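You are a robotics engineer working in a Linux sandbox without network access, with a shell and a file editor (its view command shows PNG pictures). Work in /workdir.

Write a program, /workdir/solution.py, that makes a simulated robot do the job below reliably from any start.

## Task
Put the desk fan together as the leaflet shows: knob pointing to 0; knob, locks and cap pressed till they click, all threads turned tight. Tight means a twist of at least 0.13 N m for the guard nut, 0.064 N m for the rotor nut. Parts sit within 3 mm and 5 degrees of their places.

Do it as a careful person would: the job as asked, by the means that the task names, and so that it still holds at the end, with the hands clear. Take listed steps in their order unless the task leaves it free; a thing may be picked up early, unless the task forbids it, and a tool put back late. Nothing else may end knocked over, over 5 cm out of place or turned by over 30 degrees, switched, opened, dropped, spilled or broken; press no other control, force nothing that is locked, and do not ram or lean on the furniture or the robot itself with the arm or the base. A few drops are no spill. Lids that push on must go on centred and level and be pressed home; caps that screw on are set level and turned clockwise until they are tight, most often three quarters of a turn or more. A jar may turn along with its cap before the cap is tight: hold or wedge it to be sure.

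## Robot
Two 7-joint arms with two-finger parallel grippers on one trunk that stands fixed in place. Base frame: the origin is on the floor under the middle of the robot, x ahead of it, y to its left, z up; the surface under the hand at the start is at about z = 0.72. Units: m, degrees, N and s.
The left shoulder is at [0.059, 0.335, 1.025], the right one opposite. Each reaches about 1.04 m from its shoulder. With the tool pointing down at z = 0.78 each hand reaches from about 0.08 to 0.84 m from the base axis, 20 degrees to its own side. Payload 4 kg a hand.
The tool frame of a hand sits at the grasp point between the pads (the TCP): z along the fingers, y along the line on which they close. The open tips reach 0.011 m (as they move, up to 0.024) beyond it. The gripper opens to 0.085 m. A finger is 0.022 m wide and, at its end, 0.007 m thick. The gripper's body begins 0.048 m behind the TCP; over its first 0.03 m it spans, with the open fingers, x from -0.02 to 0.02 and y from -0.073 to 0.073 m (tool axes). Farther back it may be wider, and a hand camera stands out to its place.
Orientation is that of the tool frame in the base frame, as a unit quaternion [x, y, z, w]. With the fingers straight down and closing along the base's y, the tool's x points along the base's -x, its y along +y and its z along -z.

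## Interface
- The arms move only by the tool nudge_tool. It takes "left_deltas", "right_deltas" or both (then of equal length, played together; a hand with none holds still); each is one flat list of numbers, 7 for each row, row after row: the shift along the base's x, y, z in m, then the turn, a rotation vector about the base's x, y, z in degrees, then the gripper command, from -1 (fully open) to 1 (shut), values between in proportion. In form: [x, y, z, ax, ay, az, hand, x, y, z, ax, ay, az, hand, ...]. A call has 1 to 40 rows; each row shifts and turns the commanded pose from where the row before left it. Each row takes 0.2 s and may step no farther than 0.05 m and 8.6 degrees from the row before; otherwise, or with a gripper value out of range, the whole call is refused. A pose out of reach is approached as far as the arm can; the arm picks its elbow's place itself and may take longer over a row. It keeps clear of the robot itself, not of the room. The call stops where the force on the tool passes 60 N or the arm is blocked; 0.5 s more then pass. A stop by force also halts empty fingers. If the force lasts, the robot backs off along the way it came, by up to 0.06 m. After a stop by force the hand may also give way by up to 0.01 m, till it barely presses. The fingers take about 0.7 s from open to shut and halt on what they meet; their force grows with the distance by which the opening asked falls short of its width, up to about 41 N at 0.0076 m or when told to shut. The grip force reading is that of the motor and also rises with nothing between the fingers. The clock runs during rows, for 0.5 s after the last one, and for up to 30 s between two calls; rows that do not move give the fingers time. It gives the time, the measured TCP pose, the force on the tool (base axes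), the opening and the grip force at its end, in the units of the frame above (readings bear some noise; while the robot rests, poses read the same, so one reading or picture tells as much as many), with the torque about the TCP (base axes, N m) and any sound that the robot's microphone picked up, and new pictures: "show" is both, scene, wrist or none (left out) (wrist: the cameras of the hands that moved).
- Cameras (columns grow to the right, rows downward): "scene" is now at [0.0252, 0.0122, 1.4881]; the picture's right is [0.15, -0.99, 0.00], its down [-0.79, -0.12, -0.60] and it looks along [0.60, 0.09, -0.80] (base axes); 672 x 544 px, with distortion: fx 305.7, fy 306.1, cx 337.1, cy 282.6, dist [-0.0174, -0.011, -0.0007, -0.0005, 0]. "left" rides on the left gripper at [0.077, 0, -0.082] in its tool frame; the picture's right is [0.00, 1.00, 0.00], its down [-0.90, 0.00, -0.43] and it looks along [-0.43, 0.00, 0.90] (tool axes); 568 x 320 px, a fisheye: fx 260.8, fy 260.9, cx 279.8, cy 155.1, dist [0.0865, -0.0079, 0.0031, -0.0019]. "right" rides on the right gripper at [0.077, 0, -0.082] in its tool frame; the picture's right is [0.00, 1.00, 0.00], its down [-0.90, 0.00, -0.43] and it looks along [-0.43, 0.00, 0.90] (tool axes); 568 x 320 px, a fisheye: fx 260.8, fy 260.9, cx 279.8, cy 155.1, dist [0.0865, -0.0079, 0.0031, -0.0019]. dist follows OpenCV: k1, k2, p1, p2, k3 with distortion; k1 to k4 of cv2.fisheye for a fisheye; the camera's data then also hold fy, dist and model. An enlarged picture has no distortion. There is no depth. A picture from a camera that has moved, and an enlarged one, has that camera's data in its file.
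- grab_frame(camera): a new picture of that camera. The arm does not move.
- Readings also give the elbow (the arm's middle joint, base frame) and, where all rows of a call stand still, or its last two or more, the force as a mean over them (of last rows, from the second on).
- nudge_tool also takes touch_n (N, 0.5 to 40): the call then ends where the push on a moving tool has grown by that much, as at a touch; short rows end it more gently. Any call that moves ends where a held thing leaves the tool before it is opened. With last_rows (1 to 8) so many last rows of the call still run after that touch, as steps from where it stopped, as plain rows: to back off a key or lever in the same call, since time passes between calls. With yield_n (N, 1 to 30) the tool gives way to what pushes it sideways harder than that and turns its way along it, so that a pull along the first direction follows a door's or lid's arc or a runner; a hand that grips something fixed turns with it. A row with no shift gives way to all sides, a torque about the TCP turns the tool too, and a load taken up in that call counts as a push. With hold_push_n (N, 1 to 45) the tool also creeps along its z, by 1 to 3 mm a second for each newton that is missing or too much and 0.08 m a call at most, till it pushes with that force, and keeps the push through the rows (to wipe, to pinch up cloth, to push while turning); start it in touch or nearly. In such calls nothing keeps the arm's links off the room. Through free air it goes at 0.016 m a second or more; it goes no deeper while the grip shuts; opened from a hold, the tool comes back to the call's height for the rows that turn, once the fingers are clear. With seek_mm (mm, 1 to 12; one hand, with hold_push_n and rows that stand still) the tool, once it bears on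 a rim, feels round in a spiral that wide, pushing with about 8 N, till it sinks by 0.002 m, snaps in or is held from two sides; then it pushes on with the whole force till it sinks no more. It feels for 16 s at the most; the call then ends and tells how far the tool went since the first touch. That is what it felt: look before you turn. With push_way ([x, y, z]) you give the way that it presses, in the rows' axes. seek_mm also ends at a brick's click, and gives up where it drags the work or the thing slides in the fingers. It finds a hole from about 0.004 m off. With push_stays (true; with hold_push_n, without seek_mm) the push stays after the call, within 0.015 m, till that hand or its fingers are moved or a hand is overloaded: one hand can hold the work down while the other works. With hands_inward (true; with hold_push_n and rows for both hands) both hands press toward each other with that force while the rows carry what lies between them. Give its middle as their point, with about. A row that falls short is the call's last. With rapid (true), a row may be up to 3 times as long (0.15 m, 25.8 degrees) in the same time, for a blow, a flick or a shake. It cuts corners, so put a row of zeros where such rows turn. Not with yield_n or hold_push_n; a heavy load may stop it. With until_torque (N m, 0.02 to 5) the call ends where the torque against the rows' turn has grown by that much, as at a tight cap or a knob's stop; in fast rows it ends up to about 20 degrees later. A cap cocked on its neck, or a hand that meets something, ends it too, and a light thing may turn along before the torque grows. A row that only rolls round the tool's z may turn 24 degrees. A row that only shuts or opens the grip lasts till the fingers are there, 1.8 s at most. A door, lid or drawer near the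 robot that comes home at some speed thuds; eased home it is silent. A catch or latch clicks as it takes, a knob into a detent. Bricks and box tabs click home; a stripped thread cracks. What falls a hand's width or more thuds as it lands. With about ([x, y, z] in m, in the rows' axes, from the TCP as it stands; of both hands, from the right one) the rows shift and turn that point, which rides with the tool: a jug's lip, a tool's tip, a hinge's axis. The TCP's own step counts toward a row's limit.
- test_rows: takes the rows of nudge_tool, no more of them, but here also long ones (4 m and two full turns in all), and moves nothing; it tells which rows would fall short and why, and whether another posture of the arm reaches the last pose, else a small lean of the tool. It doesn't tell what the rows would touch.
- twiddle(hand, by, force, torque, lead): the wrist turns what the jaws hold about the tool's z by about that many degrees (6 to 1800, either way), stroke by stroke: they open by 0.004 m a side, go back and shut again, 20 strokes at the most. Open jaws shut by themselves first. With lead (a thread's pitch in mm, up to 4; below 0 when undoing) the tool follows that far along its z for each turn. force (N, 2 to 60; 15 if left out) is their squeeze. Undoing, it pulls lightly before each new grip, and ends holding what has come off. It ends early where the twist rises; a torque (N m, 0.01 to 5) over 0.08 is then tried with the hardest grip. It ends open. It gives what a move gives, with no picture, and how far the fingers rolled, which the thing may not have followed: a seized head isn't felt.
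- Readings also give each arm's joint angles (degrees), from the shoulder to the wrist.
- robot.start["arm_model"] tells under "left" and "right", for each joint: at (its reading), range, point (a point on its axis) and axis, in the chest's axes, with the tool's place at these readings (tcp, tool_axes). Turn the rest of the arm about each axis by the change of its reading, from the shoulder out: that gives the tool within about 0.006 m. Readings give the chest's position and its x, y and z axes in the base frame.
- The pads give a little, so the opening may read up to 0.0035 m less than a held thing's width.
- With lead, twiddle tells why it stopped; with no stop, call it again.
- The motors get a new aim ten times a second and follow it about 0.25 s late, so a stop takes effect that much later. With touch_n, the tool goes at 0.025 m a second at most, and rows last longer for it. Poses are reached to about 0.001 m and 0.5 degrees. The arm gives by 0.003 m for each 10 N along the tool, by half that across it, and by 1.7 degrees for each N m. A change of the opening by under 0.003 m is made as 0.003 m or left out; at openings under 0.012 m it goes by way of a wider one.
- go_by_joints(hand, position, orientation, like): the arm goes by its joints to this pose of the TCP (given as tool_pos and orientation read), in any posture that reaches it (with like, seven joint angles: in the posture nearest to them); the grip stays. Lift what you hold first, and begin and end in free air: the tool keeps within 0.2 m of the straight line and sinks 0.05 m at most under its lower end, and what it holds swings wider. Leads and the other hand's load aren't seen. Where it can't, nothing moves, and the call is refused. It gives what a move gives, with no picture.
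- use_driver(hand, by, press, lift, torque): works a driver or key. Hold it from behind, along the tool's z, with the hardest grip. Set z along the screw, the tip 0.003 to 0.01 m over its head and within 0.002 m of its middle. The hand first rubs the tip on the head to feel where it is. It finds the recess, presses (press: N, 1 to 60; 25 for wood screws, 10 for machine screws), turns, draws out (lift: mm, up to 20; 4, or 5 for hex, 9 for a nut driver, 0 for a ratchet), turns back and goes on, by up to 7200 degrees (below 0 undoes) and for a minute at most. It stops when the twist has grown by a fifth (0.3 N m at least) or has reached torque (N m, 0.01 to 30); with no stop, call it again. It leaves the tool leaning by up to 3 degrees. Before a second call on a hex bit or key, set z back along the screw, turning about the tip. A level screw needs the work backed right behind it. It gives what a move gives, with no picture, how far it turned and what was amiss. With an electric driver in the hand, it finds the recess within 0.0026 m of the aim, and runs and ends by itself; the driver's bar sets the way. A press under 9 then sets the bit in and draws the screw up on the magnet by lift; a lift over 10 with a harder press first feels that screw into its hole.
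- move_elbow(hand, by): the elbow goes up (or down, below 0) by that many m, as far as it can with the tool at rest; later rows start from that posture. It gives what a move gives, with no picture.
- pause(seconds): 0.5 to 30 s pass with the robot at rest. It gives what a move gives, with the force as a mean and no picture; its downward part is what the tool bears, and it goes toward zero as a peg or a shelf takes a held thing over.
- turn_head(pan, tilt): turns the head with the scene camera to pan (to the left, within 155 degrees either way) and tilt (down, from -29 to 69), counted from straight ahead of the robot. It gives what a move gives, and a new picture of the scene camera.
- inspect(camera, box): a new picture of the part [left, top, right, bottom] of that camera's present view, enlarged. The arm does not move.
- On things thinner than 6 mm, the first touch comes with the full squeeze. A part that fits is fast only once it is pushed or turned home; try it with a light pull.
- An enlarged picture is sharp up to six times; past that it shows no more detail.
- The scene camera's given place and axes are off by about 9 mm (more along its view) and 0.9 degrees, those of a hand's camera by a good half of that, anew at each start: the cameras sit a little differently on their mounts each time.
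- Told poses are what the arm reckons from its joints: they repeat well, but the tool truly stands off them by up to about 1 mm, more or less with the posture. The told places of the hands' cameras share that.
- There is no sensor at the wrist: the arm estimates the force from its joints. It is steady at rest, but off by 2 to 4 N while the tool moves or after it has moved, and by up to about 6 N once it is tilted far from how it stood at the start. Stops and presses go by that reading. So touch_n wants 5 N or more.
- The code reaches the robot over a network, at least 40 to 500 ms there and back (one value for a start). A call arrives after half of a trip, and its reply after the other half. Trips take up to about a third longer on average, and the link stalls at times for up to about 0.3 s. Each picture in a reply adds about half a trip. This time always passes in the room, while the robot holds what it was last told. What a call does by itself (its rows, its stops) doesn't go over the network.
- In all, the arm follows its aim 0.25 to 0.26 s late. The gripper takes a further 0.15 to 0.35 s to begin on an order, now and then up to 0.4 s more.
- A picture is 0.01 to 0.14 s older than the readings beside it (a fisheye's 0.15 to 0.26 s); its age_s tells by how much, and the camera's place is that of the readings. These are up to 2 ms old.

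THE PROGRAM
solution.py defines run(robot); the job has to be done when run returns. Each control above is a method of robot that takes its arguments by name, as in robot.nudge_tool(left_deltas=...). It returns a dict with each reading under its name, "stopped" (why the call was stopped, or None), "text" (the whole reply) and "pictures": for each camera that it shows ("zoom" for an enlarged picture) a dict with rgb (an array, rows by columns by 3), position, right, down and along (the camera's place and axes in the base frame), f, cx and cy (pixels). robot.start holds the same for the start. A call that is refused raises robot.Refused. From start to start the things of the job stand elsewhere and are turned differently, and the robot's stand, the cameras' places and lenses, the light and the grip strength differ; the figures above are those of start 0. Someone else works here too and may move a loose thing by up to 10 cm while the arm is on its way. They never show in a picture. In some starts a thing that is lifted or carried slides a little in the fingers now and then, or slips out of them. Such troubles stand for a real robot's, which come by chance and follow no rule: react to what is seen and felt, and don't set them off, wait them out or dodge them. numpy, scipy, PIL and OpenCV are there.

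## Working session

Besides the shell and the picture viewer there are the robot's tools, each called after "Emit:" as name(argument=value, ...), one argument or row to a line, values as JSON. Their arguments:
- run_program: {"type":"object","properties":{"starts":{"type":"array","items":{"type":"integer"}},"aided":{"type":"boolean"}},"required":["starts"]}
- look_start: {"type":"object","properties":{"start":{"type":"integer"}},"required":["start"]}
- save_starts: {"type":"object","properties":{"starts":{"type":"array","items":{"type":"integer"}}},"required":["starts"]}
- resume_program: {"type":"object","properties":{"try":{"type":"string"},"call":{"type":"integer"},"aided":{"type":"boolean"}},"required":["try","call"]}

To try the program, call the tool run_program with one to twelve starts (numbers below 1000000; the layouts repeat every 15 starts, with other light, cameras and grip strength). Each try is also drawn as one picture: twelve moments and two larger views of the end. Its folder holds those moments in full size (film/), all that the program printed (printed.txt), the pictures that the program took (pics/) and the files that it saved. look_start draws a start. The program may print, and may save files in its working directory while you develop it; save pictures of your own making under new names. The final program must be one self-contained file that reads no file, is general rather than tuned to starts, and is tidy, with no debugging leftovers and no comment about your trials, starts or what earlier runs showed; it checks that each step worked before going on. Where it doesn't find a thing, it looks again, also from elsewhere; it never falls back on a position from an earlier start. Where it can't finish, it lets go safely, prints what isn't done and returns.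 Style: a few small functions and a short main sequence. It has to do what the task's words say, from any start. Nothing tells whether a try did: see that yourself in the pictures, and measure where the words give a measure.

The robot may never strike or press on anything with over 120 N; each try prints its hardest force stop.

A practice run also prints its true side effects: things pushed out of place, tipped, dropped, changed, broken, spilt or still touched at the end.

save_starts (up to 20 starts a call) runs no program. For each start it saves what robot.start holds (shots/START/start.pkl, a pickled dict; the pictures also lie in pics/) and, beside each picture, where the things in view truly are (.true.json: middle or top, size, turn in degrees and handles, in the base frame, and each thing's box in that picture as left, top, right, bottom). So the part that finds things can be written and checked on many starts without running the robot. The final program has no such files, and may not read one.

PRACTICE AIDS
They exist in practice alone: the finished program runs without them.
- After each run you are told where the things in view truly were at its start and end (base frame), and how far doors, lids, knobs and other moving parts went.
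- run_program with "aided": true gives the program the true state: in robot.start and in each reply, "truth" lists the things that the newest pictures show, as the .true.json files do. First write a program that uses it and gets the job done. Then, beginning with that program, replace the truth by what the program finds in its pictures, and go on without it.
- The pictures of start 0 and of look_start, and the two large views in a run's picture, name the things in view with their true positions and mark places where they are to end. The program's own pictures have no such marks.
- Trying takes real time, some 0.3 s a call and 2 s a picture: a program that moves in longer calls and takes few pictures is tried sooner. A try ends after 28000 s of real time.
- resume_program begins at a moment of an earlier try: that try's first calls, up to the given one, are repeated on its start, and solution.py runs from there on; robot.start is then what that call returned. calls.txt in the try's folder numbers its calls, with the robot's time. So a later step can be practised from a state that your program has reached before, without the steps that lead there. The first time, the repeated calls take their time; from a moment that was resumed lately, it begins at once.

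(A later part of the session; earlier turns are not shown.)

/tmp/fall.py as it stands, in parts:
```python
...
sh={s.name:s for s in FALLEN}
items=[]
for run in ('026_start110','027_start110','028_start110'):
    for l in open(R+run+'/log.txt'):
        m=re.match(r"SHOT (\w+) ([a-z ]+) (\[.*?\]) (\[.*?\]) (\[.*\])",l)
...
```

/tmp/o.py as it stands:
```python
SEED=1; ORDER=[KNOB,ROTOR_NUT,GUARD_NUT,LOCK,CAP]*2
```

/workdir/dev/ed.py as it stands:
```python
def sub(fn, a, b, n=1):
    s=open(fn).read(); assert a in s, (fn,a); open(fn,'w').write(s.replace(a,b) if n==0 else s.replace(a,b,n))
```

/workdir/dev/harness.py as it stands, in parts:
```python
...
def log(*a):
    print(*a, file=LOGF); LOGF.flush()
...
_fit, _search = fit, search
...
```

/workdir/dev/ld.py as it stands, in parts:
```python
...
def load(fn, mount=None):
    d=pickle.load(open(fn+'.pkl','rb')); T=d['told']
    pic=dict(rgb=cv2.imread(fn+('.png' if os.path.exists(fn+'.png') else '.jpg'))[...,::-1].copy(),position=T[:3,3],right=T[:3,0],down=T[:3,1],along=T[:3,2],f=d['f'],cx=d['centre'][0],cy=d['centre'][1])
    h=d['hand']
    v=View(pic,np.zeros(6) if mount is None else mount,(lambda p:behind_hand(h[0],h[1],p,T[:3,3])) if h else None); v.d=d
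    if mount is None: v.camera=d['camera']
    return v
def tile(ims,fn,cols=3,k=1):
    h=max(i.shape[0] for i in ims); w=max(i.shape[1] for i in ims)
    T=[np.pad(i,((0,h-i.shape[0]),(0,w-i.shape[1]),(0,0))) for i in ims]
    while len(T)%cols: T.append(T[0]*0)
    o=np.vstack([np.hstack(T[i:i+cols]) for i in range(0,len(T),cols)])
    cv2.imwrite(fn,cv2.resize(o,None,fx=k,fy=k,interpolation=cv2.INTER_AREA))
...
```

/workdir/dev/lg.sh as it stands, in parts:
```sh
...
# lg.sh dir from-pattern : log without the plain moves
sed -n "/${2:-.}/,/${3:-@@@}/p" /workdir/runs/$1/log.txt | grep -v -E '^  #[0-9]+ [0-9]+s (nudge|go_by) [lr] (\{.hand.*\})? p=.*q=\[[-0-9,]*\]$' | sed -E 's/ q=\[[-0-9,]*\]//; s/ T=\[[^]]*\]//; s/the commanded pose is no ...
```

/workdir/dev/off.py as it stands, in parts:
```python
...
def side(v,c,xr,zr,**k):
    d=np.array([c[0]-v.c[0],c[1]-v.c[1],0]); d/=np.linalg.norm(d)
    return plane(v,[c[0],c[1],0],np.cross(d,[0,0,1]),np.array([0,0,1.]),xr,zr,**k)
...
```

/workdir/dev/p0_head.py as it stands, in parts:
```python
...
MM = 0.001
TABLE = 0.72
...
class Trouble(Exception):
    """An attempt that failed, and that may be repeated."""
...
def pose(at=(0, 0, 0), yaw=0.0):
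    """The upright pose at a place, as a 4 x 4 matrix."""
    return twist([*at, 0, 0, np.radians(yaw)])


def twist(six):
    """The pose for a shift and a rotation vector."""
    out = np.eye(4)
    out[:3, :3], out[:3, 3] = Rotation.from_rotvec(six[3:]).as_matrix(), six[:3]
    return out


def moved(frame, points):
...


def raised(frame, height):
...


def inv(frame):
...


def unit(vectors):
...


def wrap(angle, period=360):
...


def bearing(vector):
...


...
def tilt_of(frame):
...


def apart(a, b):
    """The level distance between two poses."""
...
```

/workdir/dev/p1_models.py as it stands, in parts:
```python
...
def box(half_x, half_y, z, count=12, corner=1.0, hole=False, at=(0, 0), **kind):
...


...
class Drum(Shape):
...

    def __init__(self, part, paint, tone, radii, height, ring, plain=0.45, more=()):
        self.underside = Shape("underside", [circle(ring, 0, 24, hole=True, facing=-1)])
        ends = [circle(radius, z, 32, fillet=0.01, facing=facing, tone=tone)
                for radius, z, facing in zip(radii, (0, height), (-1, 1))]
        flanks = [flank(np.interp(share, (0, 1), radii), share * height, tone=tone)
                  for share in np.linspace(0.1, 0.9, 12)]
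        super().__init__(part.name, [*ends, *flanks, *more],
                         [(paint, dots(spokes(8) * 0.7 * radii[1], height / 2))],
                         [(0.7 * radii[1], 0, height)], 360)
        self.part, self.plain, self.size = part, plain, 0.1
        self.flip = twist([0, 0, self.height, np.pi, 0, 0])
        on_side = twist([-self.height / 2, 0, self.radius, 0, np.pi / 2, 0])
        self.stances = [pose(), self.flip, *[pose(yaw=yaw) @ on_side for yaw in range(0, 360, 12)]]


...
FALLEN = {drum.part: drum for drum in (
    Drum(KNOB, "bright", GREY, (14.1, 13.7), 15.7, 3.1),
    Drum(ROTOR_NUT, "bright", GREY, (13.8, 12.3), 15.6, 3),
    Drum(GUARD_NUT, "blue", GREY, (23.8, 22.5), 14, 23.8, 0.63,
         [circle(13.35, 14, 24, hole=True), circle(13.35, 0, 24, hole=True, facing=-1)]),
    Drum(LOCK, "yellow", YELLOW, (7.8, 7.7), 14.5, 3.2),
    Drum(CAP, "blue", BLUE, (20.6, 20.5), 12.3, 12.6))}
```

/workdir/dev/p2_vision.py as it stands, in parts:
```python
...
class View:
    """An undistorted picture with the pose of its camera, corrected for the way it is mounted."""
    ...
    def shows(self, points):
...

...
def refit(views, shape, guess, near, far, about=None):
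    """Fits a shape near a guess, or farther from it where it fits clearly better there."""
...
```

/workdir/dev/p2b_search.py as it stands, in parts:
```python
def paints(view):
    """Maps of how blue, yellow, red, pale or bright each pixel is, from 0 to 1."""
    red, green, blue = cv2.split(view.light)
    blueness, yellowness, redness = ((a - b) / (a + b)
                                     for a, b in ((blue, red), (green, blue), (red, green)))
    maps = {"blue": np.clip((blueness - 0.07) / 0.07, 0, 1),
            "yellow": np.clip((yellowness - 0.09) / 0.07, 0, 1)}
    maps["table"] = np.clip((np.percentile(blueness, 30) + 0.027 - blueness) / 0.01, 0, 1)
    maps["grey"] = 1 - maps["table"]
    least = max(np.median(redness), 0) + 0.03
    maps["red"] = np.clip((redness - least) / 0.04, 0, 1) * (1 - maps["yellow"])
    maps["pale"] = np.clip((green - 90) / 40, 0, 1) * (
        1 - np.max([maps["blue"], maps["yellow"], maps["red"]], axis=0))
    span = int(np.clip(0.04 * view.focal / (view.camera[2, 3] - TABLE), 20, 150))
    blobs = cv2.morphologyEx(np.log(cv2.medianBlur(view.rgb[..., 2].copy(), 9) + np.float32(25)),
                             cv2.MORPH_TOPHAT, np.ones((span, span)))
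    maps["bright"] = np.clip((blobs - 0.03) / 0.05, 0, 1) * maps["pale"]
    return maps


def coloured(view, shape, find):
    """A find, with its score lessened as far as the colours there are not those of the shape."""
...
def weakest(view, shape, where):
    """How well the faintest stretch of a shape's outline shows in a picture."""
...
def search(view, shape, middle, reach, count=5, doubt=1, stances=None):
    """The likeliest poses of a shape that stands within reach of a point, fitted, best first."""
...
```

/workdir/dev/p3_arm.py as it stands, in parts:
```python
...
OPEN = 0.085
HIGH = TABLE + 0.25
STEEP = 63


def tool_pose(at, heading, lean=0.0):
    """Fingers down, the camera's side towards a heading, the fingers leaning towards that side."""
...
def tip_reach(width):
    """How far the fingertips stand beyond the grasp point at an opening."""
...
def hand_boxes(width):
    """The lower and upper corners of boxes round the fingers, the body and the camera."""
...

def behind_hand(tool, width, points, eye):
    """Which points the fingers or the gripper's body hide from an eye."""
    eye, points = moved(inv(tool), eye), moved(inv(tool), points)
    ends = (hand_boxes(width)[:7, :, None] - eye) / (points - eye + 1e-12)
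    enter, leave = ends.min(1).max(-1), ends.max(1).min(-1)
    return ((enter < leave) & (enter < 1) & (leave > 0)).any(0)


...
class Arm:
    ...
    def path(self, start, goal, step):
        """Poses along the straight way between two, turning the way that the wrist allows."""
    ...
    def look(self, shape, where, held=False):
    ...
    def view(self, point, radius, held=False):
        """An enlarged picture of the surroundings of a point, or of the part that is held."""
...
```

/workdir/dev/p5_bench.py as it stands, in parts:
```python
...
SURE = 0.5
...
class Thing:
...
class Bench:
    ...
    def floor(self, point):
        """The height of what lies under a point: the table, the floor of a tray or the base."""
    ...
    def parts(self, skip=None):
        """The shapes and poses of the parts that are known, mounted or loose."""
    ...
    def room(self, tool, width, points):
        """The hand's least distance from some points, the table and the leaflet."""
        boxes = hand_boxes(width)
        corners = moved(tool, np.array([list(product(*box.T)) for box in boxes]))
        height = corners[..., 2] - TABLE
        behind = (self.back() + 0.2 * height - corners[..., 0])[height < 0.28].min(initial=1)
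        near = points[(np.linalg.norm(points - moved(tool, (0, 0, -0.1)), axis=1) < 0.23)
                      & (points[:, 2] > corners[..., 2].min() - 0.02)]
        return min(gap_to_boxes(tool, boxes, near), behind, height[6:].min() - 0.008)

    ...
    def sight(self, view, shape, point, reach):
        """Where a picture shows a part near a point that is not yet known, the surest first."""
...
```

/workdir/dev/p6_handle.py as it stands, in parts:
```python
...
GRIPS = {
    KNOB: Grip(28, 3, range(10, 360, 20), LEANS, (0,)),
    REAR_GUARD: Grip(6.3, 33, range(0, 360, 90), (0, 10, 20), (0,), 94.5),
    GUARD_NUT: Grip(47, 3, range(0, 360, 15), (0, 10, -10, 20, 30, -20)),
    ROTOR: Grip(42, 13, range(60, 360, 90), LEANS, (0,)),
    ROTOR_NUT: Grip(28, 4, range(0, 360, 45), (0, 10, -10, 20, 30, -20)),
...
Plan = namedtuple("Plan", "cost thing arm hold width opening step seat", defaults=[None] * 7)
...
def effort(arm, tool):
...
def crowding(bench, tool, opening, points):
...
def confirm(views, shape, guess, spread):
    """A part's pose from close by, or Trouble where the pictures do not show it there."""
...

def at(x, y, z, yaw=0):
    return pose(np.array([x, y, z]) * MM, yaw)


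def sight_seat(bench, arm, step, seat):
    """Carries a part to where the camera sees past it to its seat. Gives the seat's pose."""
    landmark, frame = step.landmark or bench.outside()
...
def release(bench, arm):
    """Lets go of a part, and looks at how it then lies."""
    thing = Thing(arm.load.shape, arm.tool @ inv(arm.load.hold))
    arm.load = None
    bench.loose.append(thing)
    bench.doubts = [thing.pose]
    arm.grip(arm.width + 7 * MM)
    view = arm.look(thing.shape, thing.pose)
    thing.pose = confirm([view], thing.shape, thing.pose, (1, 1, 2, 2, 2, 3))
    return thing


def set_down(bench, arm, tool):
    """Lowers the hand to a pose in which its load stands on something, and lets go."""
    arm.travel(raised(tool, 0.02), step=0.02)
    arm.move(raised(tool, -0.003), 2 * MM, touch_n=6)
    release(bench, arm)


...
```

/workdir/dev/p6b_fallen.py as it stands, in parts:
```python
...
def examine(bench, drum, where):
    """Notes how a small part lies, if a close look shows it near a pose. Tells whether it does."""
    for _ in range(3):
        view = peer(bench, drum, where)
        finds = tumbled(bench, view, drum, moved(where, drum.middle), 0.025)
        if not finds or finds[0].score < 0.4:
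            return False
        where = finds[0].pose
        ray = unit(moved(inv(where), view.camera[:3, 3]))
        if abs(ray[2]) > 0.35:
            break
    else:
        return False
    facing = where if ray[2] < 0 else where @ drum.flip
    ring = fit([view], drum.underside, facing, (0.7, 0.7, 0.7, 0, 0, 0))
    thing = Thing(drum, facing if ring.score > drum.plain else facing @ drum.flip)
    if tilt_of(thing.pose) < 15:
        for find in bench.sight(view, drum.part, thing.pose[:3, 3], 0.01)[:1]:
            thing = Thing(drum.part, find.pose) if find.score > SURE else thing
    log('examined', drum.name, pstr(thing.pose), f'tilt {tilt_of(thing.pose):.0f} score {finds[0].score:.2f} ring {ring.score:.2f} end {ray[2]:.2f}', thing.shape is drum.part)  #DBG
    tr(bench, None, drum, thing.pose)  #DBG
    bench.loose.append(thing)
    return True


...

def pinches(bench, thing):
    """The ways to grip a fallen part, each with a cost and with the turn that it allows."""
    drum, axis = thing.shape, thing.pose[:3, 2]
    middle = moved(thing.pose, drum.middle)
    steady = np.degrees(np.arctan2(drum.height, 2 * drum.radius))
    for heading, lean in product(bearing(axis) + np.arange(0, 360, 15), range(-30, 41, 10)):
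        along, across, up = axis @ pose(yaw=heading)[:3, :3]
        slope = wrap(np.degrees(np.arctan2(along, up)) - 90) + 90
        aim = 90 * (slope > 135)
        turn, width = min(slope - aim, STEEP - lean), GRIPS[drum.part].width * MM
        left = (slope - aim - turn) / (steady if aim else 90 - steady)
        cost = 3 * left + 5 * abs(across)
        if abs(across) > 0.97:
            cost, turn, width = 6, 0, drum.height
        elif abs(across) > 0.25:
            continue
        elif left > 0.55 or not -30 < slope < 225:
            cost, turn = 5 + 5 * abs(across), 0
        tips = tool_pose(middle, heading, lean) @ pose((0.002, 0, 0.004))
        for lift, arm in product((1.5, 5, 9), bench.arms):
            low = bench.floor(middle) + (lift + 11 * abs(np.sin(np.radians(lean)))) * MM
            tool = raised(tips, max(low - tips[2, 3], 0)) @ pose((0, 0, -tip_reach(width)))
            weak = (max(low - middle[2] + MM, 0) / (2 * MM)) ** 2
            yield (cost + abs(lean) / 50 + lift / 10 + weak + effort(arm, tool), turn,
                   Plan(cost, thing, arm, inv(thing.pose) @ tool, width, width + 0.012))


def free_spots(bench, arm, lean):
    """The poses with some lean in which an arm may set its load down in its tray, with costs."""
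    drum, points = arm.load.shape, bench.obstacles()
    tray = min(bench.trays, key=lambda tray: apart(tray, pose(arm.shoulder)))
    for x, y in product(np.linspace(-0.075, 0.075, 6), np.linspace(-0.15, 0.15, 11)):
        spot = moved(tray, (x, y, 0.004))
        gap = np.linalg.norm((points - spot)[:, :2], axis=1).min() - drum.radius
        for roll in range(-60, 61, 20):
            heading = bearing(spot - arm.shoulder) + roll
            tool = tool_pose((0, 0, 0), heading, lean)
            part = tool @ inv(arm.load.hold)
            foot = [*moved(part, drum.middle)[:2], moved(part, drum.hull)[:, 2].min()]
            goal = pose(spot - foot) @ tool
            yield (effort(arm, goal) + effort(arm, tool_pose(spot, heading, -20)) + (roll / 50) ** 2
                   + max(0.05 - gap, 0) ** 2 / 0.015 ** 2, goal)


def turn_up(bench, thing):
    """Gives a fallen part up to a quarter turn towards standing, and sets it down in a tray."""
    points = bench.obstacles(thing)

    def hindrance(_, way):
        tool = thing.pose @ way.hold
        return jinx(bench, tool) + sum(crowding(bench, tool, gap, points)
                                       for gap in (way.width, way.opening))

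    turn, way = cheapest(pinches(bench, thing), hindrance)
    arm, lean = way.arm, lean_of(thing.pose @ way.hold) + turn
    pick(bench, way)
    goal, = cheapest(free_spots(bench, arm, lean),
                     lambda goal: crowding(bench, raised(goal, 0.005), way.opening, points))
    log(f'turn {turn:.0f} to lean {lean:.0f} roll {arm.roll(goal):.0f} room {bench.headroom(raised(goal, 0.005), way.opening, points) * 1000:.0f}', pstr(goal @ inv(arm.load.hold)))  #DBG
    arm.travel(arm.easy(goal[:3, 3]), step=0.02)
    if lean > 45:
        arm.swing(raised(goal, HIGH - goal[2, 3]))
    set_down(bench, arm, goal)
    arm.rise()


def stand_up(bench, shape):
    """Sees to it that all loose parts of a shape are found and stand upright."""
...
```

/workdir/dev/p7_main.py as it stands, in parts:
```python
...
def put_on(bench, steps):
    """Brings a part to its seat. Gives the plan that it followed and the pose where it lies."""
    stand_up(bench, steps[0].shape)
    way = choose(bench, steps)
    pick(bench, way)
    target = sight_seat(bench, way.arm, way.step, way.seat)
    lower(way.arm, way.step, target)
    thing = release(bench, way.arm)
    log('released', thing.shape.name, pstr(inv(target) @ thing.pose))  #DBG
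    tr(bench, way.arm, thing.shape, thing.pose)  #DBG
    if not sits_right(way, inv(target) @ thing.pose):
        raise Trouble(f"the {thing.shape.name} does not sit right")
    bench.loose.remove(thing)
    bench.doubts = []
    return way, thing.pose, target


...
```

```bash
cd /workdir/runs/030_start110; python3 - <<'EOF'
import cv2,glob,numpy as np
ims=[]
for p in ['f0122_71*','f0259_3[0-2]*','f0387_07*','f0387_0[0-2]*']:
    f=sorted(glob.glob(p))[0]; im=cv2.imread(f); n=f[1:5]
    raw=cv2.imread(f'v{n}.png'); r=(im[...,2].astype(int)-im[...,1]>150)&(im[...,0]<60); r[-25:]=0; y,x=np.nonzero(r); cy,cx=int(np.median(y)),int(np.median(x)); cy=min(max(cy,80),488); cx=min(max(cx,80),488)
    ims.append(np.vstack([cv2.resize(a[cy-80:cy+80,cx-80:cx+80],(320,320),interpolation=cv2.INTER_CUBIC) for a in (raw,im)]))
cv2.imwrite('/tmp/m.png',np.hstack(ims))
EOF
```

```text
Traceback (most recent call last):
  File "<stdin>", line 4, in <module>
IndexError: list index out of range
```

View /tmp/m.png

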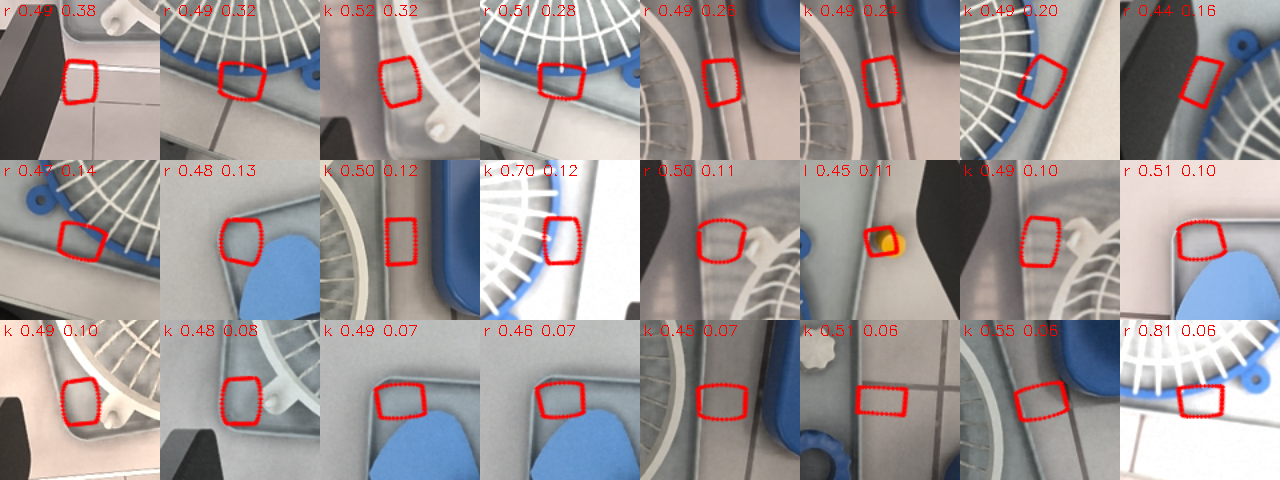

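```bash
cd /workdir/runs/030_start110; cat > /workdir/dev/crop.py <<'EOF'
import cv2,glob,sys,numpy as np
ims=[]
for p in sys.argv[1:]:
    f=sorted(glob.glob(p+'*jpg'))[0]; im=cv2.imread(f); n=f.split('/')[-1][1:5]; d=f[:f.rfind('/')+1]
    raw=cv2.imread(f'{d}v{n}.png'); r=(im[...,2].astype(int)-im[...,1]>150)&(im[...,0]<60); r[-25:]=0; y,x=np.nonzero(r)
    h=max(int(max(np.ptp(np.percentile(x,[2,98])),np.ptp(np.percentile(y,[2,98])))*0.65),60); h=min(h,284); cy,cx=(int(np.clip(np.median(a),h,568-h)) for a in (y,x))
    ims.append(np.vstack([cv2.resize(a[cy-h:cy+h,cx-h:cx+h],(280,280),interpolation=cv2.INTER_CUBIC) for a in (raw,im)]))
cv2.imwrite('/tmp/m.png',np.hstack(ims))
EOF
ls f0259* f0387* | tr '\n' ' '; python3 /workdir/dev/crop.py f0122_71 $(ls f0259*rotor* | head -1 | cut -c1-8) f0387_07 $(ls f0387*cap* | tail -1 | cut -c1-8)
```

```text
f0259_30_rotornut.jpg f0259_31_rotornut.jpg f0259_32_rotornut.jpg f0259_33_rotornut.jpg f0259_34_rotornut.jpg f0259_35_rotornut.jpg f0259_36_rotornut.jpg f0259_37_rotornut.jpg f0259_38_underside.jpg f0387_04_cap.jpg f0387_05_cap.jpg f0387_06_cap.jpg f0387_07_underside.jpg 
```

View /tmp/m.png

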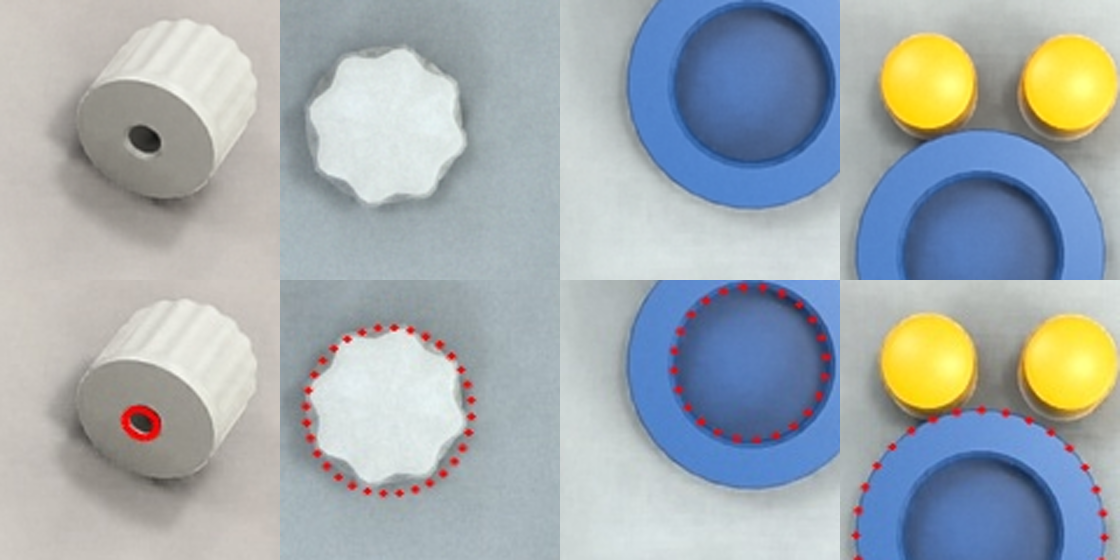

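```bash
cd /workdir/dev; sed -n '/^=== drop guard nut/,/^TROUBLE/p' ../runs/030_start110/log.txt | grep -E "^fit|stopped" | head -4 | cut -c1-200; cat > /tmp/ed9.py <<'EOF'
exec(open('/workdir/dev/ed.py').read())
sub('p2b_search.py','maps["bright"] = np.clip((blobs - 0.03) / 0.05, 0, 1) * maps["pale"]','maps["bright"] = np.clip(blobs / 0.08, 0.6, 1) * maps["pale"]')
sub('p1_models.py','(20.6, 20.5), 12.3, 12.6)','(20.9, 20.5), 12.3, 13)')
f='p6b_fallen.py'
sub(f,'finds[0].score < 0.4','finds[0].score < 0.35')
sub(f,'(0.7, 0.7, 0.7, 0, 0, 0))','(0.8, 0.8, 3, 0, 0, 0))')
sub(f,'''    if tilt_of(thing.pose) < 15:
        for find in bench.sight(view, drum.part, thing.pose[:3, 3], 0.01)[:1]:
            thing = Thing(drum.part, find.pose) if find.score > SURE else thing
''','''    if tilt_of(thing.pose) < 15:
        upright = bench.sight(view, drum.part, thing.pose[:3, 3], 0.01)
        if upright and upright[0].score > SURE:
            thing = Thing(drum.part, upright[0].pose)
        elif tilt_of(thing.pose) < 6:
            thing.pose = thing.pose @ drum.flip
''')
s=open(f).read(); i=s.index('def free_spots('); j=s.index('        for roll in range(-60, 61, 20):')
s=s[:i]+'''def free_spots(bench, arm, lean):
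    """The poses with some lean in which an arm may set its load down in a tray, with costs.

    A steep hand keeps to the arm's own tray: the forearm is then too low to pass over the fan.
    """
    drum, trays = arm.load.shape, sorted(bench.trays, key=partial(apart, pose(arm.shoulder)))
    for tray, x, y in product(trays[:1 if lean > 45 else 2], np.linspace(-0.075, 0.075, 6),
                              np.linspace(-0.15, 0.15, 11)):
        spot = moved(tray, (x, y, 0.004))
        gap = min(0.117 - abs(x), 0.192 - abs(y), *[apart(where, pose(spot)) - shape.radius
                                                    for shape, where in bench.parts()]) - drum.radius
'''+s[j:]
s=s.replace('+ max(0.05 - gap, 0) ** 2 / 0.015 ** 2, goal)','+ (max(0.05 - gap, 0) / 0.015) ** 2 + 100 * (gap < 0.003), goal)')
open(f,'w').write(s)
EOF
python3 /tmp/ed9.py; cat > /tmp/ring.py <<'EOF'
src=open('/tmp/fall.py').read()
exec(src[:src.index('ims=[]')])
def more(run):
    L=open(R+run+'/log.txt').read().split('\n'); n=None
    for k,l in enumerate(L):
        m=re.match(r'fit f(\d+)_\d+_underside',l)
        if m: n=m[1]
        m=re.match(r'examined ([a-z ]+) \(([^)]*)\)',l)
        if m:
            ts=re.findall(r"\('([a-z ]+)', \[(.*?)\], ([0-9.]+), [-0-9.]+, (\d+)\)",L[k+1])[1:]
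            p=np.array(eval(m[2]))*MM
            if ts:
                t=min(ts,key=lambda t:np.linalg.norm(np.array(eval(t[1]))-p[:2])); yield R+run+'/v'+n,sh[m[1]],np.r_[eval(t[1]),float(t[2])+0.008],int(t[3])
for r in sys.argv[1:]: items+=list(more(r))
res={}
for fn,s,c,tilt in items:
    v=load(fn); D=FALLEN[s]; far=np.linalg.norm(v.camera[:3,3]-c)>0.33
    if not v.shows(c) or c[2]>0.755 or far: continue
    k=np.linalg.norm(v.camera[:3,3]-c)/v.focal/(0.42*MM)
    if k<0.85:
        im=cv2.resize(v.rgb,None,fx=k,fy=k,interpolation=cv2.INTER_AREA); pad=(568-im.shape[0])//2
        T=v.camera; v=View(dict(rgb=cv2.copyMakeBorder(im,pad,pad,pad,pad,cv2.BORDER_REPLICATE),position=T[:3,3],right=T[:3,0],down=T[:3,1],along=T[:3,2],f=v.focal*k,cx=(v.centre[0]+.5)*k-.5+pad,cy=(v.centre[1]+.5)*k-.5+pad))
    f=_search(v,D,np.r_[c[:2],.724],0.02,8)[0]; g=coloured(v,D,refit([v],D,f.pose,(1,1,1,0,0,3),(3,3,5,15,15,8)))
    T=g.pose; ray=unit(moved(inv(T),v.camera[:3,3]))
    if abs(ray[2])<0.35: continue
    u=_fit([v],D.underside,T if ray[2]<0 else T@D.flip,(.8,.8,3,0,0,0))
    res.setdefault((s.name,round(tilt/90)*90),[]).append('%.0f/%.0f'%(100*g.score*min(1,.4+weakest(v,D,T)),100*u.score))
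for k,x in sorted(res.items()): print(k,*x)
EOF
python3 /tmp/ring.py 029_start111 030_start110
```

```text
fit f0266_39_guardnut 0.83 (705.1,281.4,724.0) yaw -0.0 tilt (0.0,0.0) moved [0.2, -0.1, -0.0] 0.1
fit f0266_40_guardnut 0.83 (705.1,281.4,724.0) yaw -0.0 tilt (0.0,0.0) moved [0.2, -0.1, -0.0] 0.1
  #269 545s nudge l {'touch_n': 7} p=[705.8,282.2,756.4] h=-75.3 F=[0.0,0.0,1.4] T=[-0.02,0.0,0.11] w=61.1 g=0.7 q=[-4,65,-22,56,22,63,59] stopped in row 8 (left hand): the force on the tool changed b
fit f0691_24_guardnut 0.86 (682.7,301.1,723.9) yaw 0.0 tilt (0.0,0.0) moved [0.5, 0.1, -0.2] 0.1
('cap', 0) 96/2 87/4 93/4 96/2 75/12 96/10
('cap', 180) 22/63 17/57 44/58 19/44 90/60 97/54 97/60 97/60 97/59 97/59 96/61 96/62 96/61 96/64 96/61 97/55
('guard nut', 0) 54/37 71/34 68/32 67/37 70/36 67/29 64/24 66/41 71/35 64/65
('guard nut', 180) 75/84 83/94 84/96 84/97 88/96
('knob', 0) 89/13 90/15 81/12 88/17 78/14 81/13 88/12 82/13 85/12 72/11 73/6
('knob', 90) 77/22 84/90 63/96 54/88 54/87 50/86 52/87
('knob', 180) 91/98 88/99 93/99
('lock', 0) 90/7 98/11 96/15 92/13 156/18 153/12 155/17 153/16 97/13 156/39 157/32 92/8 93/9 97/2 95/7 94/14 95/10 96/15 95/16 96/26 99/14 93/32 68/17 92/27 91/6 90/10 90/5 93/5 91/9 91/8 93/16 85/9 96/19
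('lock', 90) 91/88 95/25
('lock', 180) 97/89
('rotor nut', 0) 69/0 57/6 58/1 53/2 53/2 65/0 52/3 53/2 47/2 42/2
```

```bash
cd /workdir/dev; grep "SHOT.*cap" ../runs/028_start110/log.txt | cut -c1-260; python3 - <<'EOF'
exec(open('/workdir/dev/ld.py').read())
import re
l=[l for l in open('/workdir/runs/028_start110/log.txt') if re.match('SHOT side cap',l)][0]
ns=eval(re.search(r'\[.*?\]',l)[0])
tile([cv2.resize(cv2.imread(f'/workdir/runs/028_start110/v{n:04d}.png'),(250,250)) for n in ns],'/tmp/m.png',5)
EOF
```

```text
SHOT side cap [277, 280, 284, 288, 292] [0.7061, -0.2324, 0.7452] [{'name': 'centre cap', 'centre': [0.678, -0.204, 0.73], 'size': [0.042, 0.042, 0.013], 'yaw': 107.0, 'tilt': 180, 'foot_top_z': [0.724, 0.737]}]
SHOT down cap [317, 320] [0.7715, -0.2316, 0.7319] []
```

View /tmp/m.png

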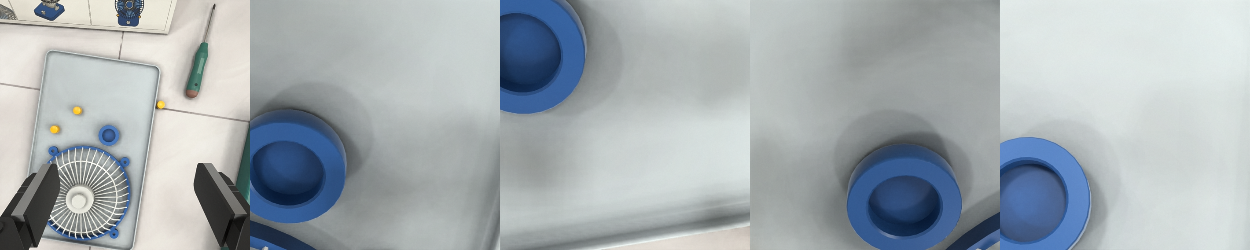

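```bash
cd /workdir/dev; cat > /tmp/ed10.py <<'EOF'
exec(open('/workdir/dev/ed.py').read())
sub('p1_models.py','14, 23.8, 0.63,','14, 23.8, 0.75,')
sub('p1_models.py','plain=0.45','plain=0.42')
sub('p3_arm.py','STEEP = 63\n','')
f='p6b_fallen.py'
sub(f,'ring.score > drum.plain','ring.score * view.unglared > drum.plain')
sub(f,'moved(where, drum.middle), 0.025)','moved(where, drum.middle), 0.035)')
s=open(f).read(); i=s.index('def pinches('); j=s.index('def free_spots(')
s=s[:i]+'''def next_slope(drum, slope):
    """The slope to which a part's axis is to be turned next, the slack in it, the steepest lean.

    A stout part that is upside down is first laid on its side. A flat one would not stay there,
    and is turned on till it topples the right way.
    """
    steady = np.degrees(np.arctan2(drum.height, 2 * drum.radius))
    if slope < 135:
        return 0, 45 - steady / 2, 63
    return (90, steady / 2, 63) if steady > 20 else (79 - steady, 4, 85)


def pinches(bench, thing):
    """The ways to grip a fallen part, each with a cost and with the turn that it allows.

    A part that can't be turned where it lies is only moved, if need be by its ends.
    """
    drum, axis = thing.shape, thing.pose[:3, 2]
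    middle = moved(thing.pose, drum.middle)
    for heading, lean in product(bearing(axis) + np.arange(0, 360, 15), range(-40, 41, 10)):
        along, across, up = axis @ pose(yaw=heading)[:3, :3]
        slope = wrap(np.degrees(np.arctan2(along, up)) - 90) + 90
        aim, slack, steepest = next_slope(drum, slope)
        turn, width = min(slope - aim, steepest - lean), GRIPS[drum.part].width * MM
        short = (slope - aim - turn) / slack
        cost = 1.5 * short + abs(lean) / 50 + max(lean + turn - 63, 0) / 10 + 5 * abs(across)
        if abs(across) > 0.97:
            cost, turn, width = 8 + abs(lean) / 50, 0, drum.height
        elif abs(across) > 0.25:
            continue
        elif short > 1 or not -30 < slope < 225:
            cost, turn = 7 + abs(lean) / 50 + 5 * abs(across), 0
        for shift, lift in product((2, -4), (1.5, 5, 9)):
            tips = tool_pose(middle, heading, lean) @ at(shift * (-1 if lean > 0 else 1), 0, 4)
            low = bench.floor(middle) + (lift + 11 * abs(np.sin(np.radians(lean)))) * MM
            tips = raised(tips, max(low - tips[2, 3], 0))
            bite = -moved(inv(tips), middle)[2] / MM + 3 * abs(up)
            tool = tips @ pose((0, 0, -tip_reach(width)))
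            for arm in bench.arms:
                yield (cost + lift / 10 + 0.3 * (shift < 0) + max(2 - bite, 0) ** 2 / 4 + effort(arm, tool),
                       turn, Plan(cost, thing, arm, inv(thing.pose) @ tool, width, width + 0.012))


'''+s[j:]
s=s.replace('''            goal = pose(spot - foot) @ tool
            yield (effort(arm, goal) + effort(arm, tool_pose(spot, heading, -20)) + (roll / 50) ** 2
                   + (max(0.05 - gap, 0) / 0.015) ** 2 + 100 * (gap < 0.003), goal)''','''            goal = pose(spot - foot) @ tool
            goal = raised(goal, max(TABLE + 0.013 - hand_corners(goal, OPEN)[6:, :, 2].min(), 0))
            yield (effort(arm, goal) + effort(arm, tool_pose(spot, heading, -20)) + (roll / 50) ** 2
                   + (max(0.05 - gap, 0) / 0.015) ** 2 + 100 * (gap < 0.003), goal)''')
s=s.replace('crowding(bench, raised(goal, 0.005), way.opening, points))','crowding(bench, raised(goal, 0.003), way.opening, points))')
open(f,'w').write(s)
sub('p3_arm.py','def behind_hand(','''def hand_corners(tool, width):
    return moved(tool, np.array([list(product(*box.T)) for box in hand_boxes(width)]))


def behind_hand(''')
sub('p5_bench.py','''        boxes = hand_boxes(width)
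        corners = moved(tool, np.array([list(product(*box.T)) for box in boxes]))
''','''        boxes, corners = hand_boxes(width), hand_corners(tool, width)
''')
f='p6_handle.py'
sub(f,'''def at(x, y, z, yaw=0):
    return pose(np.array([x, y, z]) * MM, yaw)


''','')
sub('p0_head.py','def twist(','''def at(x, y, z, yaw=0):
    """The same, for a place in millimetres."""
    return pose(np.array([x, y, z]) * MM, yaw)


def twist(''')
sub(f,'''    view = arm.look(thing.shape, thing.pose)
    thing.pose = confirm([view], thing.shape, thing.pose, (1, 1, 2, 2, 2, 3))
    return thing
''','''    return thing
''')
sub(f,'"""Lets go of a part, and looks at how it then lies."""','"""Lets go of a part, and notes it as lying there."""')
sub(f,'raised(tool, -0.003), 2 * MM, touch_n=6)\n    release','raised(tool, -0.002), 2 * MM, touch_n=6)\n    release')
sub('p7_main.py','''    log('released',''','''    view = way.arm.look(thing.shape, thing.pose)
    thing.pose = confirm([view], thing.shape, thing.pose, (1, 1, 2, 2, 2, 3))
    log('released',''')
EOF
python3 /tmp/ed10.py; cat > e_flip2.py <<'EOF'
def spoil(bench, shape):
    """practice only: turns an upright part over, by pretending that it is upside down"""
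    thing = [t for t in bench.loose if t.shape is shape][0]; D = FALLEN[shape]
    thing.shape, thing.pose = D, thing.pose @ D.flip
    turn_up(bench, thing)
    if D.height / D.radius > 0.8:
        t = bench.loose.pop(); examine(bench, D, t.pose); t = bench.loose[-1]; t.pose = t.pose @ D.flip; turn_up(bench, t)
    raise Trouble('turned on purpose')

def mend(bench, shape, flag, rng):
    if flag: flag.pop(); spoil(bench, shape)
    stand_up(bench, shape)
EOF
cat > /workdir/dev/fl.sh <<'EOF'
#!/bin/bash
grep -E "^(=== drop|TROUBLE|plan turn|turn|examined|forgot|TRUE)" /workdir/runs/$1/log.txt | sed -E "s/\(' fan base'[^)]*\) //; s/ yaw [-0-9.]+ tilt \([^)]*\)//; s/\('[a-z ]+', \[/[/g; s/, [-0-9.]+, ([0-9]+)\)/ \1/g" | awk '/^TRUE/{printf " %s", substr($0,6,70); next} {printf "\n%s", $0}' | sed -E 's/\.[0-9]([,)])/\1/g; s/examined/ex/; s/plan turn/pl/' | cut -c1-${W:-150}
EOF
chmod +x fl.sh; echo 'SEED=1; ORDER=[CAP,GUARD_NUT,CAP,GUARD_NUT,LOCK,ROTOR_NUT,KNOB]' > /tmp/o.py; ./b.sh e_drop.py e_flip2.py /tmp/o.py
```

```text
(no output)
```

Emit:
resume_program(
  try="024_start110",
  call=137,
  aided=true,
)

```text
start 110: the program crashed; ended at 1637 s after 698 calls; force stops 0; side effects: none; picture: runs/031_start110/film.png
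truly, at the start (base frame, m): desk fan base middle [0.585, 0.096, 0.798], turned -32.0 degrees; rear fan guard middle [0.552, 0.37, 0.753], turned -90.0 degrees; fan rotor middle [0.75, 0.405, 0.737], turned -45.0 degrees; front fan guard middle [0.552, -0.17, 0.748], turned -90.0 degrees; speed knob middle [0.771, -0.071, 0.732], turned -45.0 degrees; guard nut middle [0.705, 0.282, 0.731], turned -90.0 degrees; rotor nut middle [0.78, 0.282, 0.732], turned -90.0 degrees; guard lock middle [0.673, -0.093, 0.731], turned -166.0 degrees; guard lock middle [0.756, -0.3, 0.727], turned -129.0 degrees; guard lock middle [0.615, -0.304, 0.727], turned 111.0 degrees; guard lock middle [0.718, -0.133, 0.731], turned -70.0 degrees; centre cap middle [0.796, -0.242, 0.73], turned 153.0 degrees; guard draining tray middle [0.64, -0.17, 0.726], turned -90.0 degrees; rotor draining tray middle [0.64, 0.37, 0.726], turned -90.0 degrees
truly, at the end (base frame, m): desk fan base middle [0.585, 0.096, 0.798], turned -32.0 degrees; rear fan guard middle [0.606, 0.13, 0.849], turned -122.0 degrees; fan rotor middle [0.75, 0.405, 0.737], turned -45.0 degrees; front fan guard middle [0.552, -0.17, 0.748], turned -90.0 degrees; speed knob middle [0.542, 0.026, 0.757], turned -31.0 degrees; guard nut middle [0.629, 0.344, 0.731], turned -94.0 degrees; rotor nut middle [0.581, 0.416, 0.732], turned -47.0 degrees; guard lock middle [0.673, -0.093, 0.731], turned -166.0 degrees; guard lock middle [0.756, -0.3, 0.727], turned -129.0 degrees; guard lock middle [0.701, -0.248, 0.731], turned -1.0 degrees; guard lock middle [0.718, -0.133, 0.731], turned -70.0 degrees; centre cap middle [0.798, -0.242, 0.73], turned 153.0 degrees; cabinet top panel middle [0.534, -0.715, 0.74], turned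 -94.0 degrees; rotor draining tray middle [0.64, 0.37, 0.726], turned -90.0 degrees
truly, parts that move: right pink door pivot pin slides from 0 (shut) to 8 (open) mm: -0 at the start, -0 to -0 on the way, -0 at the end; right orange cabinet door turns from 0 (shut) to 150 (open) degrees: 0 at the start, 0 to 0 on the way, 0 at the end; left orange cabinet door turns from 0 (shut) to 150 (open) degrees: 0 at the start, 0 to 0 on the way, 0 at the end
Trying again: it found no way there; nothing moved.
cap ok 137 171 [([0.796, -0.242, 0.73], 0)]
Trying again: it found no way there; nothing moved.
guard nut ok 175 203 [([0.704, 0.282, 0.731], 0)]
Trying again: it found no way there; nothing moved.
cap ok 207 239 [([0.798, -0.243, 0.73], 0)]
Trying again: the guard nut is not where it was.
guard nut ok 243 260 [([0.629, 0.344, 0.731], 0)]
Trying again: it found no way there; nothing moved.
Trying again: it found no way there; nothing moved.
Trying again: it found no way there; nothing moved.
Trying again: it found no way there; nothing moved.
Trying again: it found no way there; nothing moved.
Trying again: it found no way there; nothing moved.
Trying again: it found no way there; nothing moved.
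Trying again: it found no way there; nothing moved.
Trying again: it found no way there; nothing moved.
lock LOST it failed too often 264 628 [([0.704, -0.247, 0.731], 90)]
rotor nut ok 631 831 [([0.581, 0.416, 0.732], 0)]
Traceback (most recent call last):
  File "solution.py", line 1654, in run
    try: insist(bench, mend, shape, [1], rng); res = 'ok'
         ~~~~~~^^^^^^^^^^^^^^^^^^^^^^^^^^^^^^
  File "solution.py", line 1496, in insist
    return action(bench, *details)
  File "solution.py", line 1668, in mend
    if flag: flag.pop(); spoil(bench, shape)
                         ~~~~~^^^^^^^^^^^^^^
  File "solution.py", line 1660, in spoil
    thing = [t for t in bench.loose if t.shape is shape][0]; D = FALLEN[shape]
            ~~~~~~~~~~~~~~~~~~~~~~~~~~~~~~~~~~~~~~~~~~~~^^^
IndexError: list index out of range
```

```bash
cd /workdir/dev; ./fl.sh 031_start110 | awk '!s[substr($0,1,22)]++' | head -50; grep -B2 -m3 "no way there" ../runs/031_start110/log.txt | grep nudge | cut -c1-170; grep -E "go_by.*like': \[[^]]*,45," ../runs/031_start110/log.txt | sed -E "s/'orientation[^}]*//; s/np.float64//g; s/([0-9]\.[0-9]{2})[0-9]+/\1/g; s/F=.*q=/q=/" | cut -c1-200 | head; python3 - <<'EOF'
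import pickle
s=pickle.load(open('/workdir/shots/0/start.pkl','rb')) if __import__('os').path.exists('/workdir/shots/0/start.pkl') else None
print(s['arm_model']['left'] if s else 'none')
EOF
```

```text
=== drop cap
pl cap 2.2 right lean -40 roll -126 width 42 at (797,-244,736)
turn 117 to lean 77 roll 62 room 10 (699,-252,761)
TROUBLE it found no way there; nothing moved 152
ex cap (796,-243,724) tilt 0 score 0.96 ring 0.10 end 1.00 True [0.796, -0.242], 0.724 0
=== drop guard nut
pl guard nut 3.7 left lean -30 roll 94 width 47 at (705,281,738)
turn 115 to lean 85 roll -42 room 6 (574,388,774)
ex guard nut (704,281,724) tilt 0 score 0.60 ring 0.39 end 1.00 True [0.704, 0.282], 0.724 0
ex cap (798,-245,724) tilt 0 score 0.95 ring 0.09 end 1.00 True [0.798, -0.243], 0.724 0
TROUBLE the guard nut is not where it was 250
forgot guard nut (703,285,740) 0.04
ex guard nut (629,343,724) tilt 0 score 0.67 ring 0.36 end 1.00 True [0.629, 0.344], 0.724 0
=== drop lock
pl lock 0.8 right lean -40 roll -92 width 16 at (614,-303,734)
turn 90 to lean 50 roll 61 room 9 (698,-254,732)
ex lock (701,-242,730) tilt 98 score 0.91 ring 0.74 end 0.78 False [0.699, -0.246], 0.721 90
turn 73 to lean 63 roll 61 room 6 (700,-248,727)
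TROUBLE turned on purpose 306
forgot lock (697,-247,727) 0.35
ex lock (694,-254,740) tilt 180 score 0.96 ring 0.81 end -1.00 False [0.695, -0.252], 0.724 180
pl lock 0.6 right lean -30 roll -86 width 16 at (694,-254,740)
turn 90 to lean 60 roll 62 room 8 (699,-254,732)
ex lock (697,-258,729) tilt 80 score 0.94 ring 0.30 end 0.81 False [0.701, -0.248], 0.721 90
pl lock 0.7 right lean -10 roll 60 width 16 at (697,-258,729)
ex lock (697,-259,728) tilt 81 score 0.91 ring 0.37 end -0.76 False [0.701, -0.249], 0.721 90
ex lock (698,-259,729) tilt 81 score 0.91 ring 0.39 end -0.76 False [0.701, -0.249], 0.721 90
ex lock (699,-259,728) tilt 81 score 0.91 ring 0.30 end -0.76 False [0.702, -0.249], 0.721 90
ex lock (700,-259,728) tilt 81 score 0.98 ring 0.37 end 0.80 False [0.703, -0.249], 0.721 90
ex lock (700,-258,729) tilt 82 score 0.91 ring 0.31 end -0.76 False [0.703, -0.248], 0.721 90
ex lock (700,-257,728) tilt 81 score 0.93 ring 0.27 end 0.80 False [0.703, -0.247], 0.721 90
ex lock (700,-258,728) tilt 81 score 0.97 ring 0.34 end 0.79 False [0.704, -0.247], 0.721 90
=== drop rotor nut
pl rotor nut 0.6 left lean -30 roll 108 width 28 at (779,281,739)
pl lock 1.0 right lean -30 roll -117 width 16 at (706,-242,733)
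turn 93 to lean 63 roll 62 room 6 (701,-248,726)
ex rotor nut (586,410,738) tilt 87 score 0.38 ring 0.92 end -0.56 False [0.578, 0.415], 0.72 90
ex rotor nut (587,409,738) tilt 93 score 0.41 ring 0.82 end 0.72 False [0.578, 0.415], 0.72 90
ex rotor nut (585,409,738) tilt 84 score 0.38 ring 0.89 end -0.57 False [0.578, 0.415], 0.72 90
ex rotor nut (586,408,738) tilt 91 score 0.40 ring 0.94 end 0.71 False [0.578, 0.415], 0.72 90
turn 91 to lean 61 roll -41 room 6 (579,414,724)
ex rotor nut (580,415,724) tilt 0 score 0.49 ring 0.02 end -1.00 True [0.581, 0.416], 0.724 0
=== drop knob
  #150 270s nudge r  p=[789.0,-253.9,969.1] h=-119.7 F=[-2.0,-2.9,0.2] T=[0.31,-0.12,-0.17] w=41.9 g=43.3 q=[-8,52,1,52,-42,66,-97]
  #151 272s nudge r  p=[767.9,-257.4,968.5] h=-93.8 F=[0.7,-1.9,1.3] T=[0.13,0.25,0.01] w=41.9 g=43.9 q=[-6,72,5,2,-33,105,-96] right hand out of reach, approached as far
  #186 336s nudge l  p=[704.3,294.9,969.8] h=91.3 F=[0.8,0.1,-2.3] T=[-0.18,0.05,-0.12] w=48.0 g=43.5 q=[-11,54,0,43,-30,89,-78]
  #187 341s nudge l  p=[561.4,396.8,969.8] h=7.2 F=[0.8,0.7,0.0] T=[-0.11,-0.01,-0.01] w=48.0 g=43.5 q=[-14,19,-8,103,4,39,-3]
  #218 399s nudge r  p=[793.2,-255.0,969.0] h=-104.3 F=[-1.2,-2.5,0.8] T=[0.12,0.06,-0.07] w=40.8 g=43.2 q=[-11,65,-4,26,-37,87,-94]
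  #219 401s nudge r  p=[784.5,-255.1,969.2] h=-97.0 F=[-1.1,-2.5,0.6] T=[0.24,-0.07,-0.15] w=40.8 g=43.5 q=[-9,74,0,2,-37,102,-97] right hand out of reach, approached as 
  #277 511s go_by r {'hand': 'right','position': [0.69,-0.26,0.97],'like': [(6.31),45,0,90,0,(-25.00),0],} p=[692.2,-264.8,970.1] h=67.7 q=[-45,62,-68,75,10,50,68]
  #283 527s go_by r {'hand': 'right','position': [0.69,-0.26,0.97],'like': [(6.40),45,0,90,0,(26.00),0],} p=[692.3,-263.8,970.2] h=6.3 q=[5,34,-1,76,1,50,0]
  #300 561s go_by r {'hand': 'right','position': [0.69,-0.26,0.97],'like': [(6.42),45,0,90,0,(-47.09),0],} p=[693.9,-264.0,970.2] h=67.9 q=[-49,67,-67,78,-5,45,85]
  #306 578s go_by r {'hand': 'right','position': [0.69,-0.26,0.97],'like': [(6.45),45,0,90,0,(26.0),0],} p=[693.1,-263.2,970.2] h=6.5 q=[6,34,0,77,0,49,1]
  #333 633s go_by r {'hand': 'right','position': [0.69,-0.26,0.97],'like': [(6.20),45,0,90,0,(-41.95),0],} p=[693.9,-265.7,970.1] h=67.5 q=[-48,66,-67,78,-2,46,82]
  #339 650s go_by r {'hand': 'right','position': [0.69,-0.26,0.97],'like': [(6.26),45,0,90,0,(26.0),0],} p=[692.8,-265.4,969.8] h=6.3 q=[6,34,0,76,0,49,0]
  #644 1227s go_by l {'hand': 'left','position': [0.56,0.42,0.97],'like': [(-10.27),45,0,90,0,(-41.99),0],} p=[560.6,426.2,969.7] h=-31.5 q=[-87,59,-78,120,16,9,54]
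  #650 1243s go_by l {'hand': 'left','position': [0.56,0.42,0.97],'like': [(-10.23),45,0,90,0,(26.00),0],} p=[560.4,426.2,970.1] h=10.2 q=[-28,20,-22,102,13,40,-10]
  #669 1289s go_by r {'hand': 'right','position': [0.69,-0.26,0.97],'like': [(6.07),45,0,90,0,(-47.09),0],} p=[693.0,-267.7,969.9] h=67.5 q=[-50,67,-67,78,-5,45,86]
  #675 1306s go_by r {'hand': 'right','position': [0.69,-0.26,0.97],'like': [(6.09),45,0,90,0,(26.00),0],} p=[692.8,-267.0,969.9] h=6.4 q=[5,34,-1,77,1,49,0]
{'at': [-8.25, 22.9, -30.92, 86.3, 12.0, 74.06, 156.04], 'range': [[-175.0, 175.0], [-126.0, 126.0], [-175.0, 175.0], [2.0, 145.0], [-175.0, 175.0], [-117.0, 117.0], [-175.0, 175.0]], 'point': [[0.06, 0.33, -0.1284], [0.0592, 0.3353, 0.0], [0.1393, 0.3534, 0.1938], [0.2182, 0.3593, 0.3889], [0.3992, 0.272, 0.3331], [0.4922, 0.2305, 0.3041], [0.4923, 0.2303, 0.1367]], 'axis': [[0.0, 0.0, -1.0], [-0.1435, 0.9896, 0.0], [0.3851, 0.0559, 0.9212], [0.3452, 0.917, -0.1999], [0.8789, -0.3906, -0.2737], [0.4061, 0.9138, 0.0], [0.0009, -0.0004, -1.0]], 'slides': [False, False, False, False, False, False, False], 'tcp': [0.4924, 0.2302, -0.0054], 'tool_axes': [[-1.0, 0.0, -0.0009], [0.0, 1.0, -0.0004], [0.0009, -0.0004, -1.0]]}
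```

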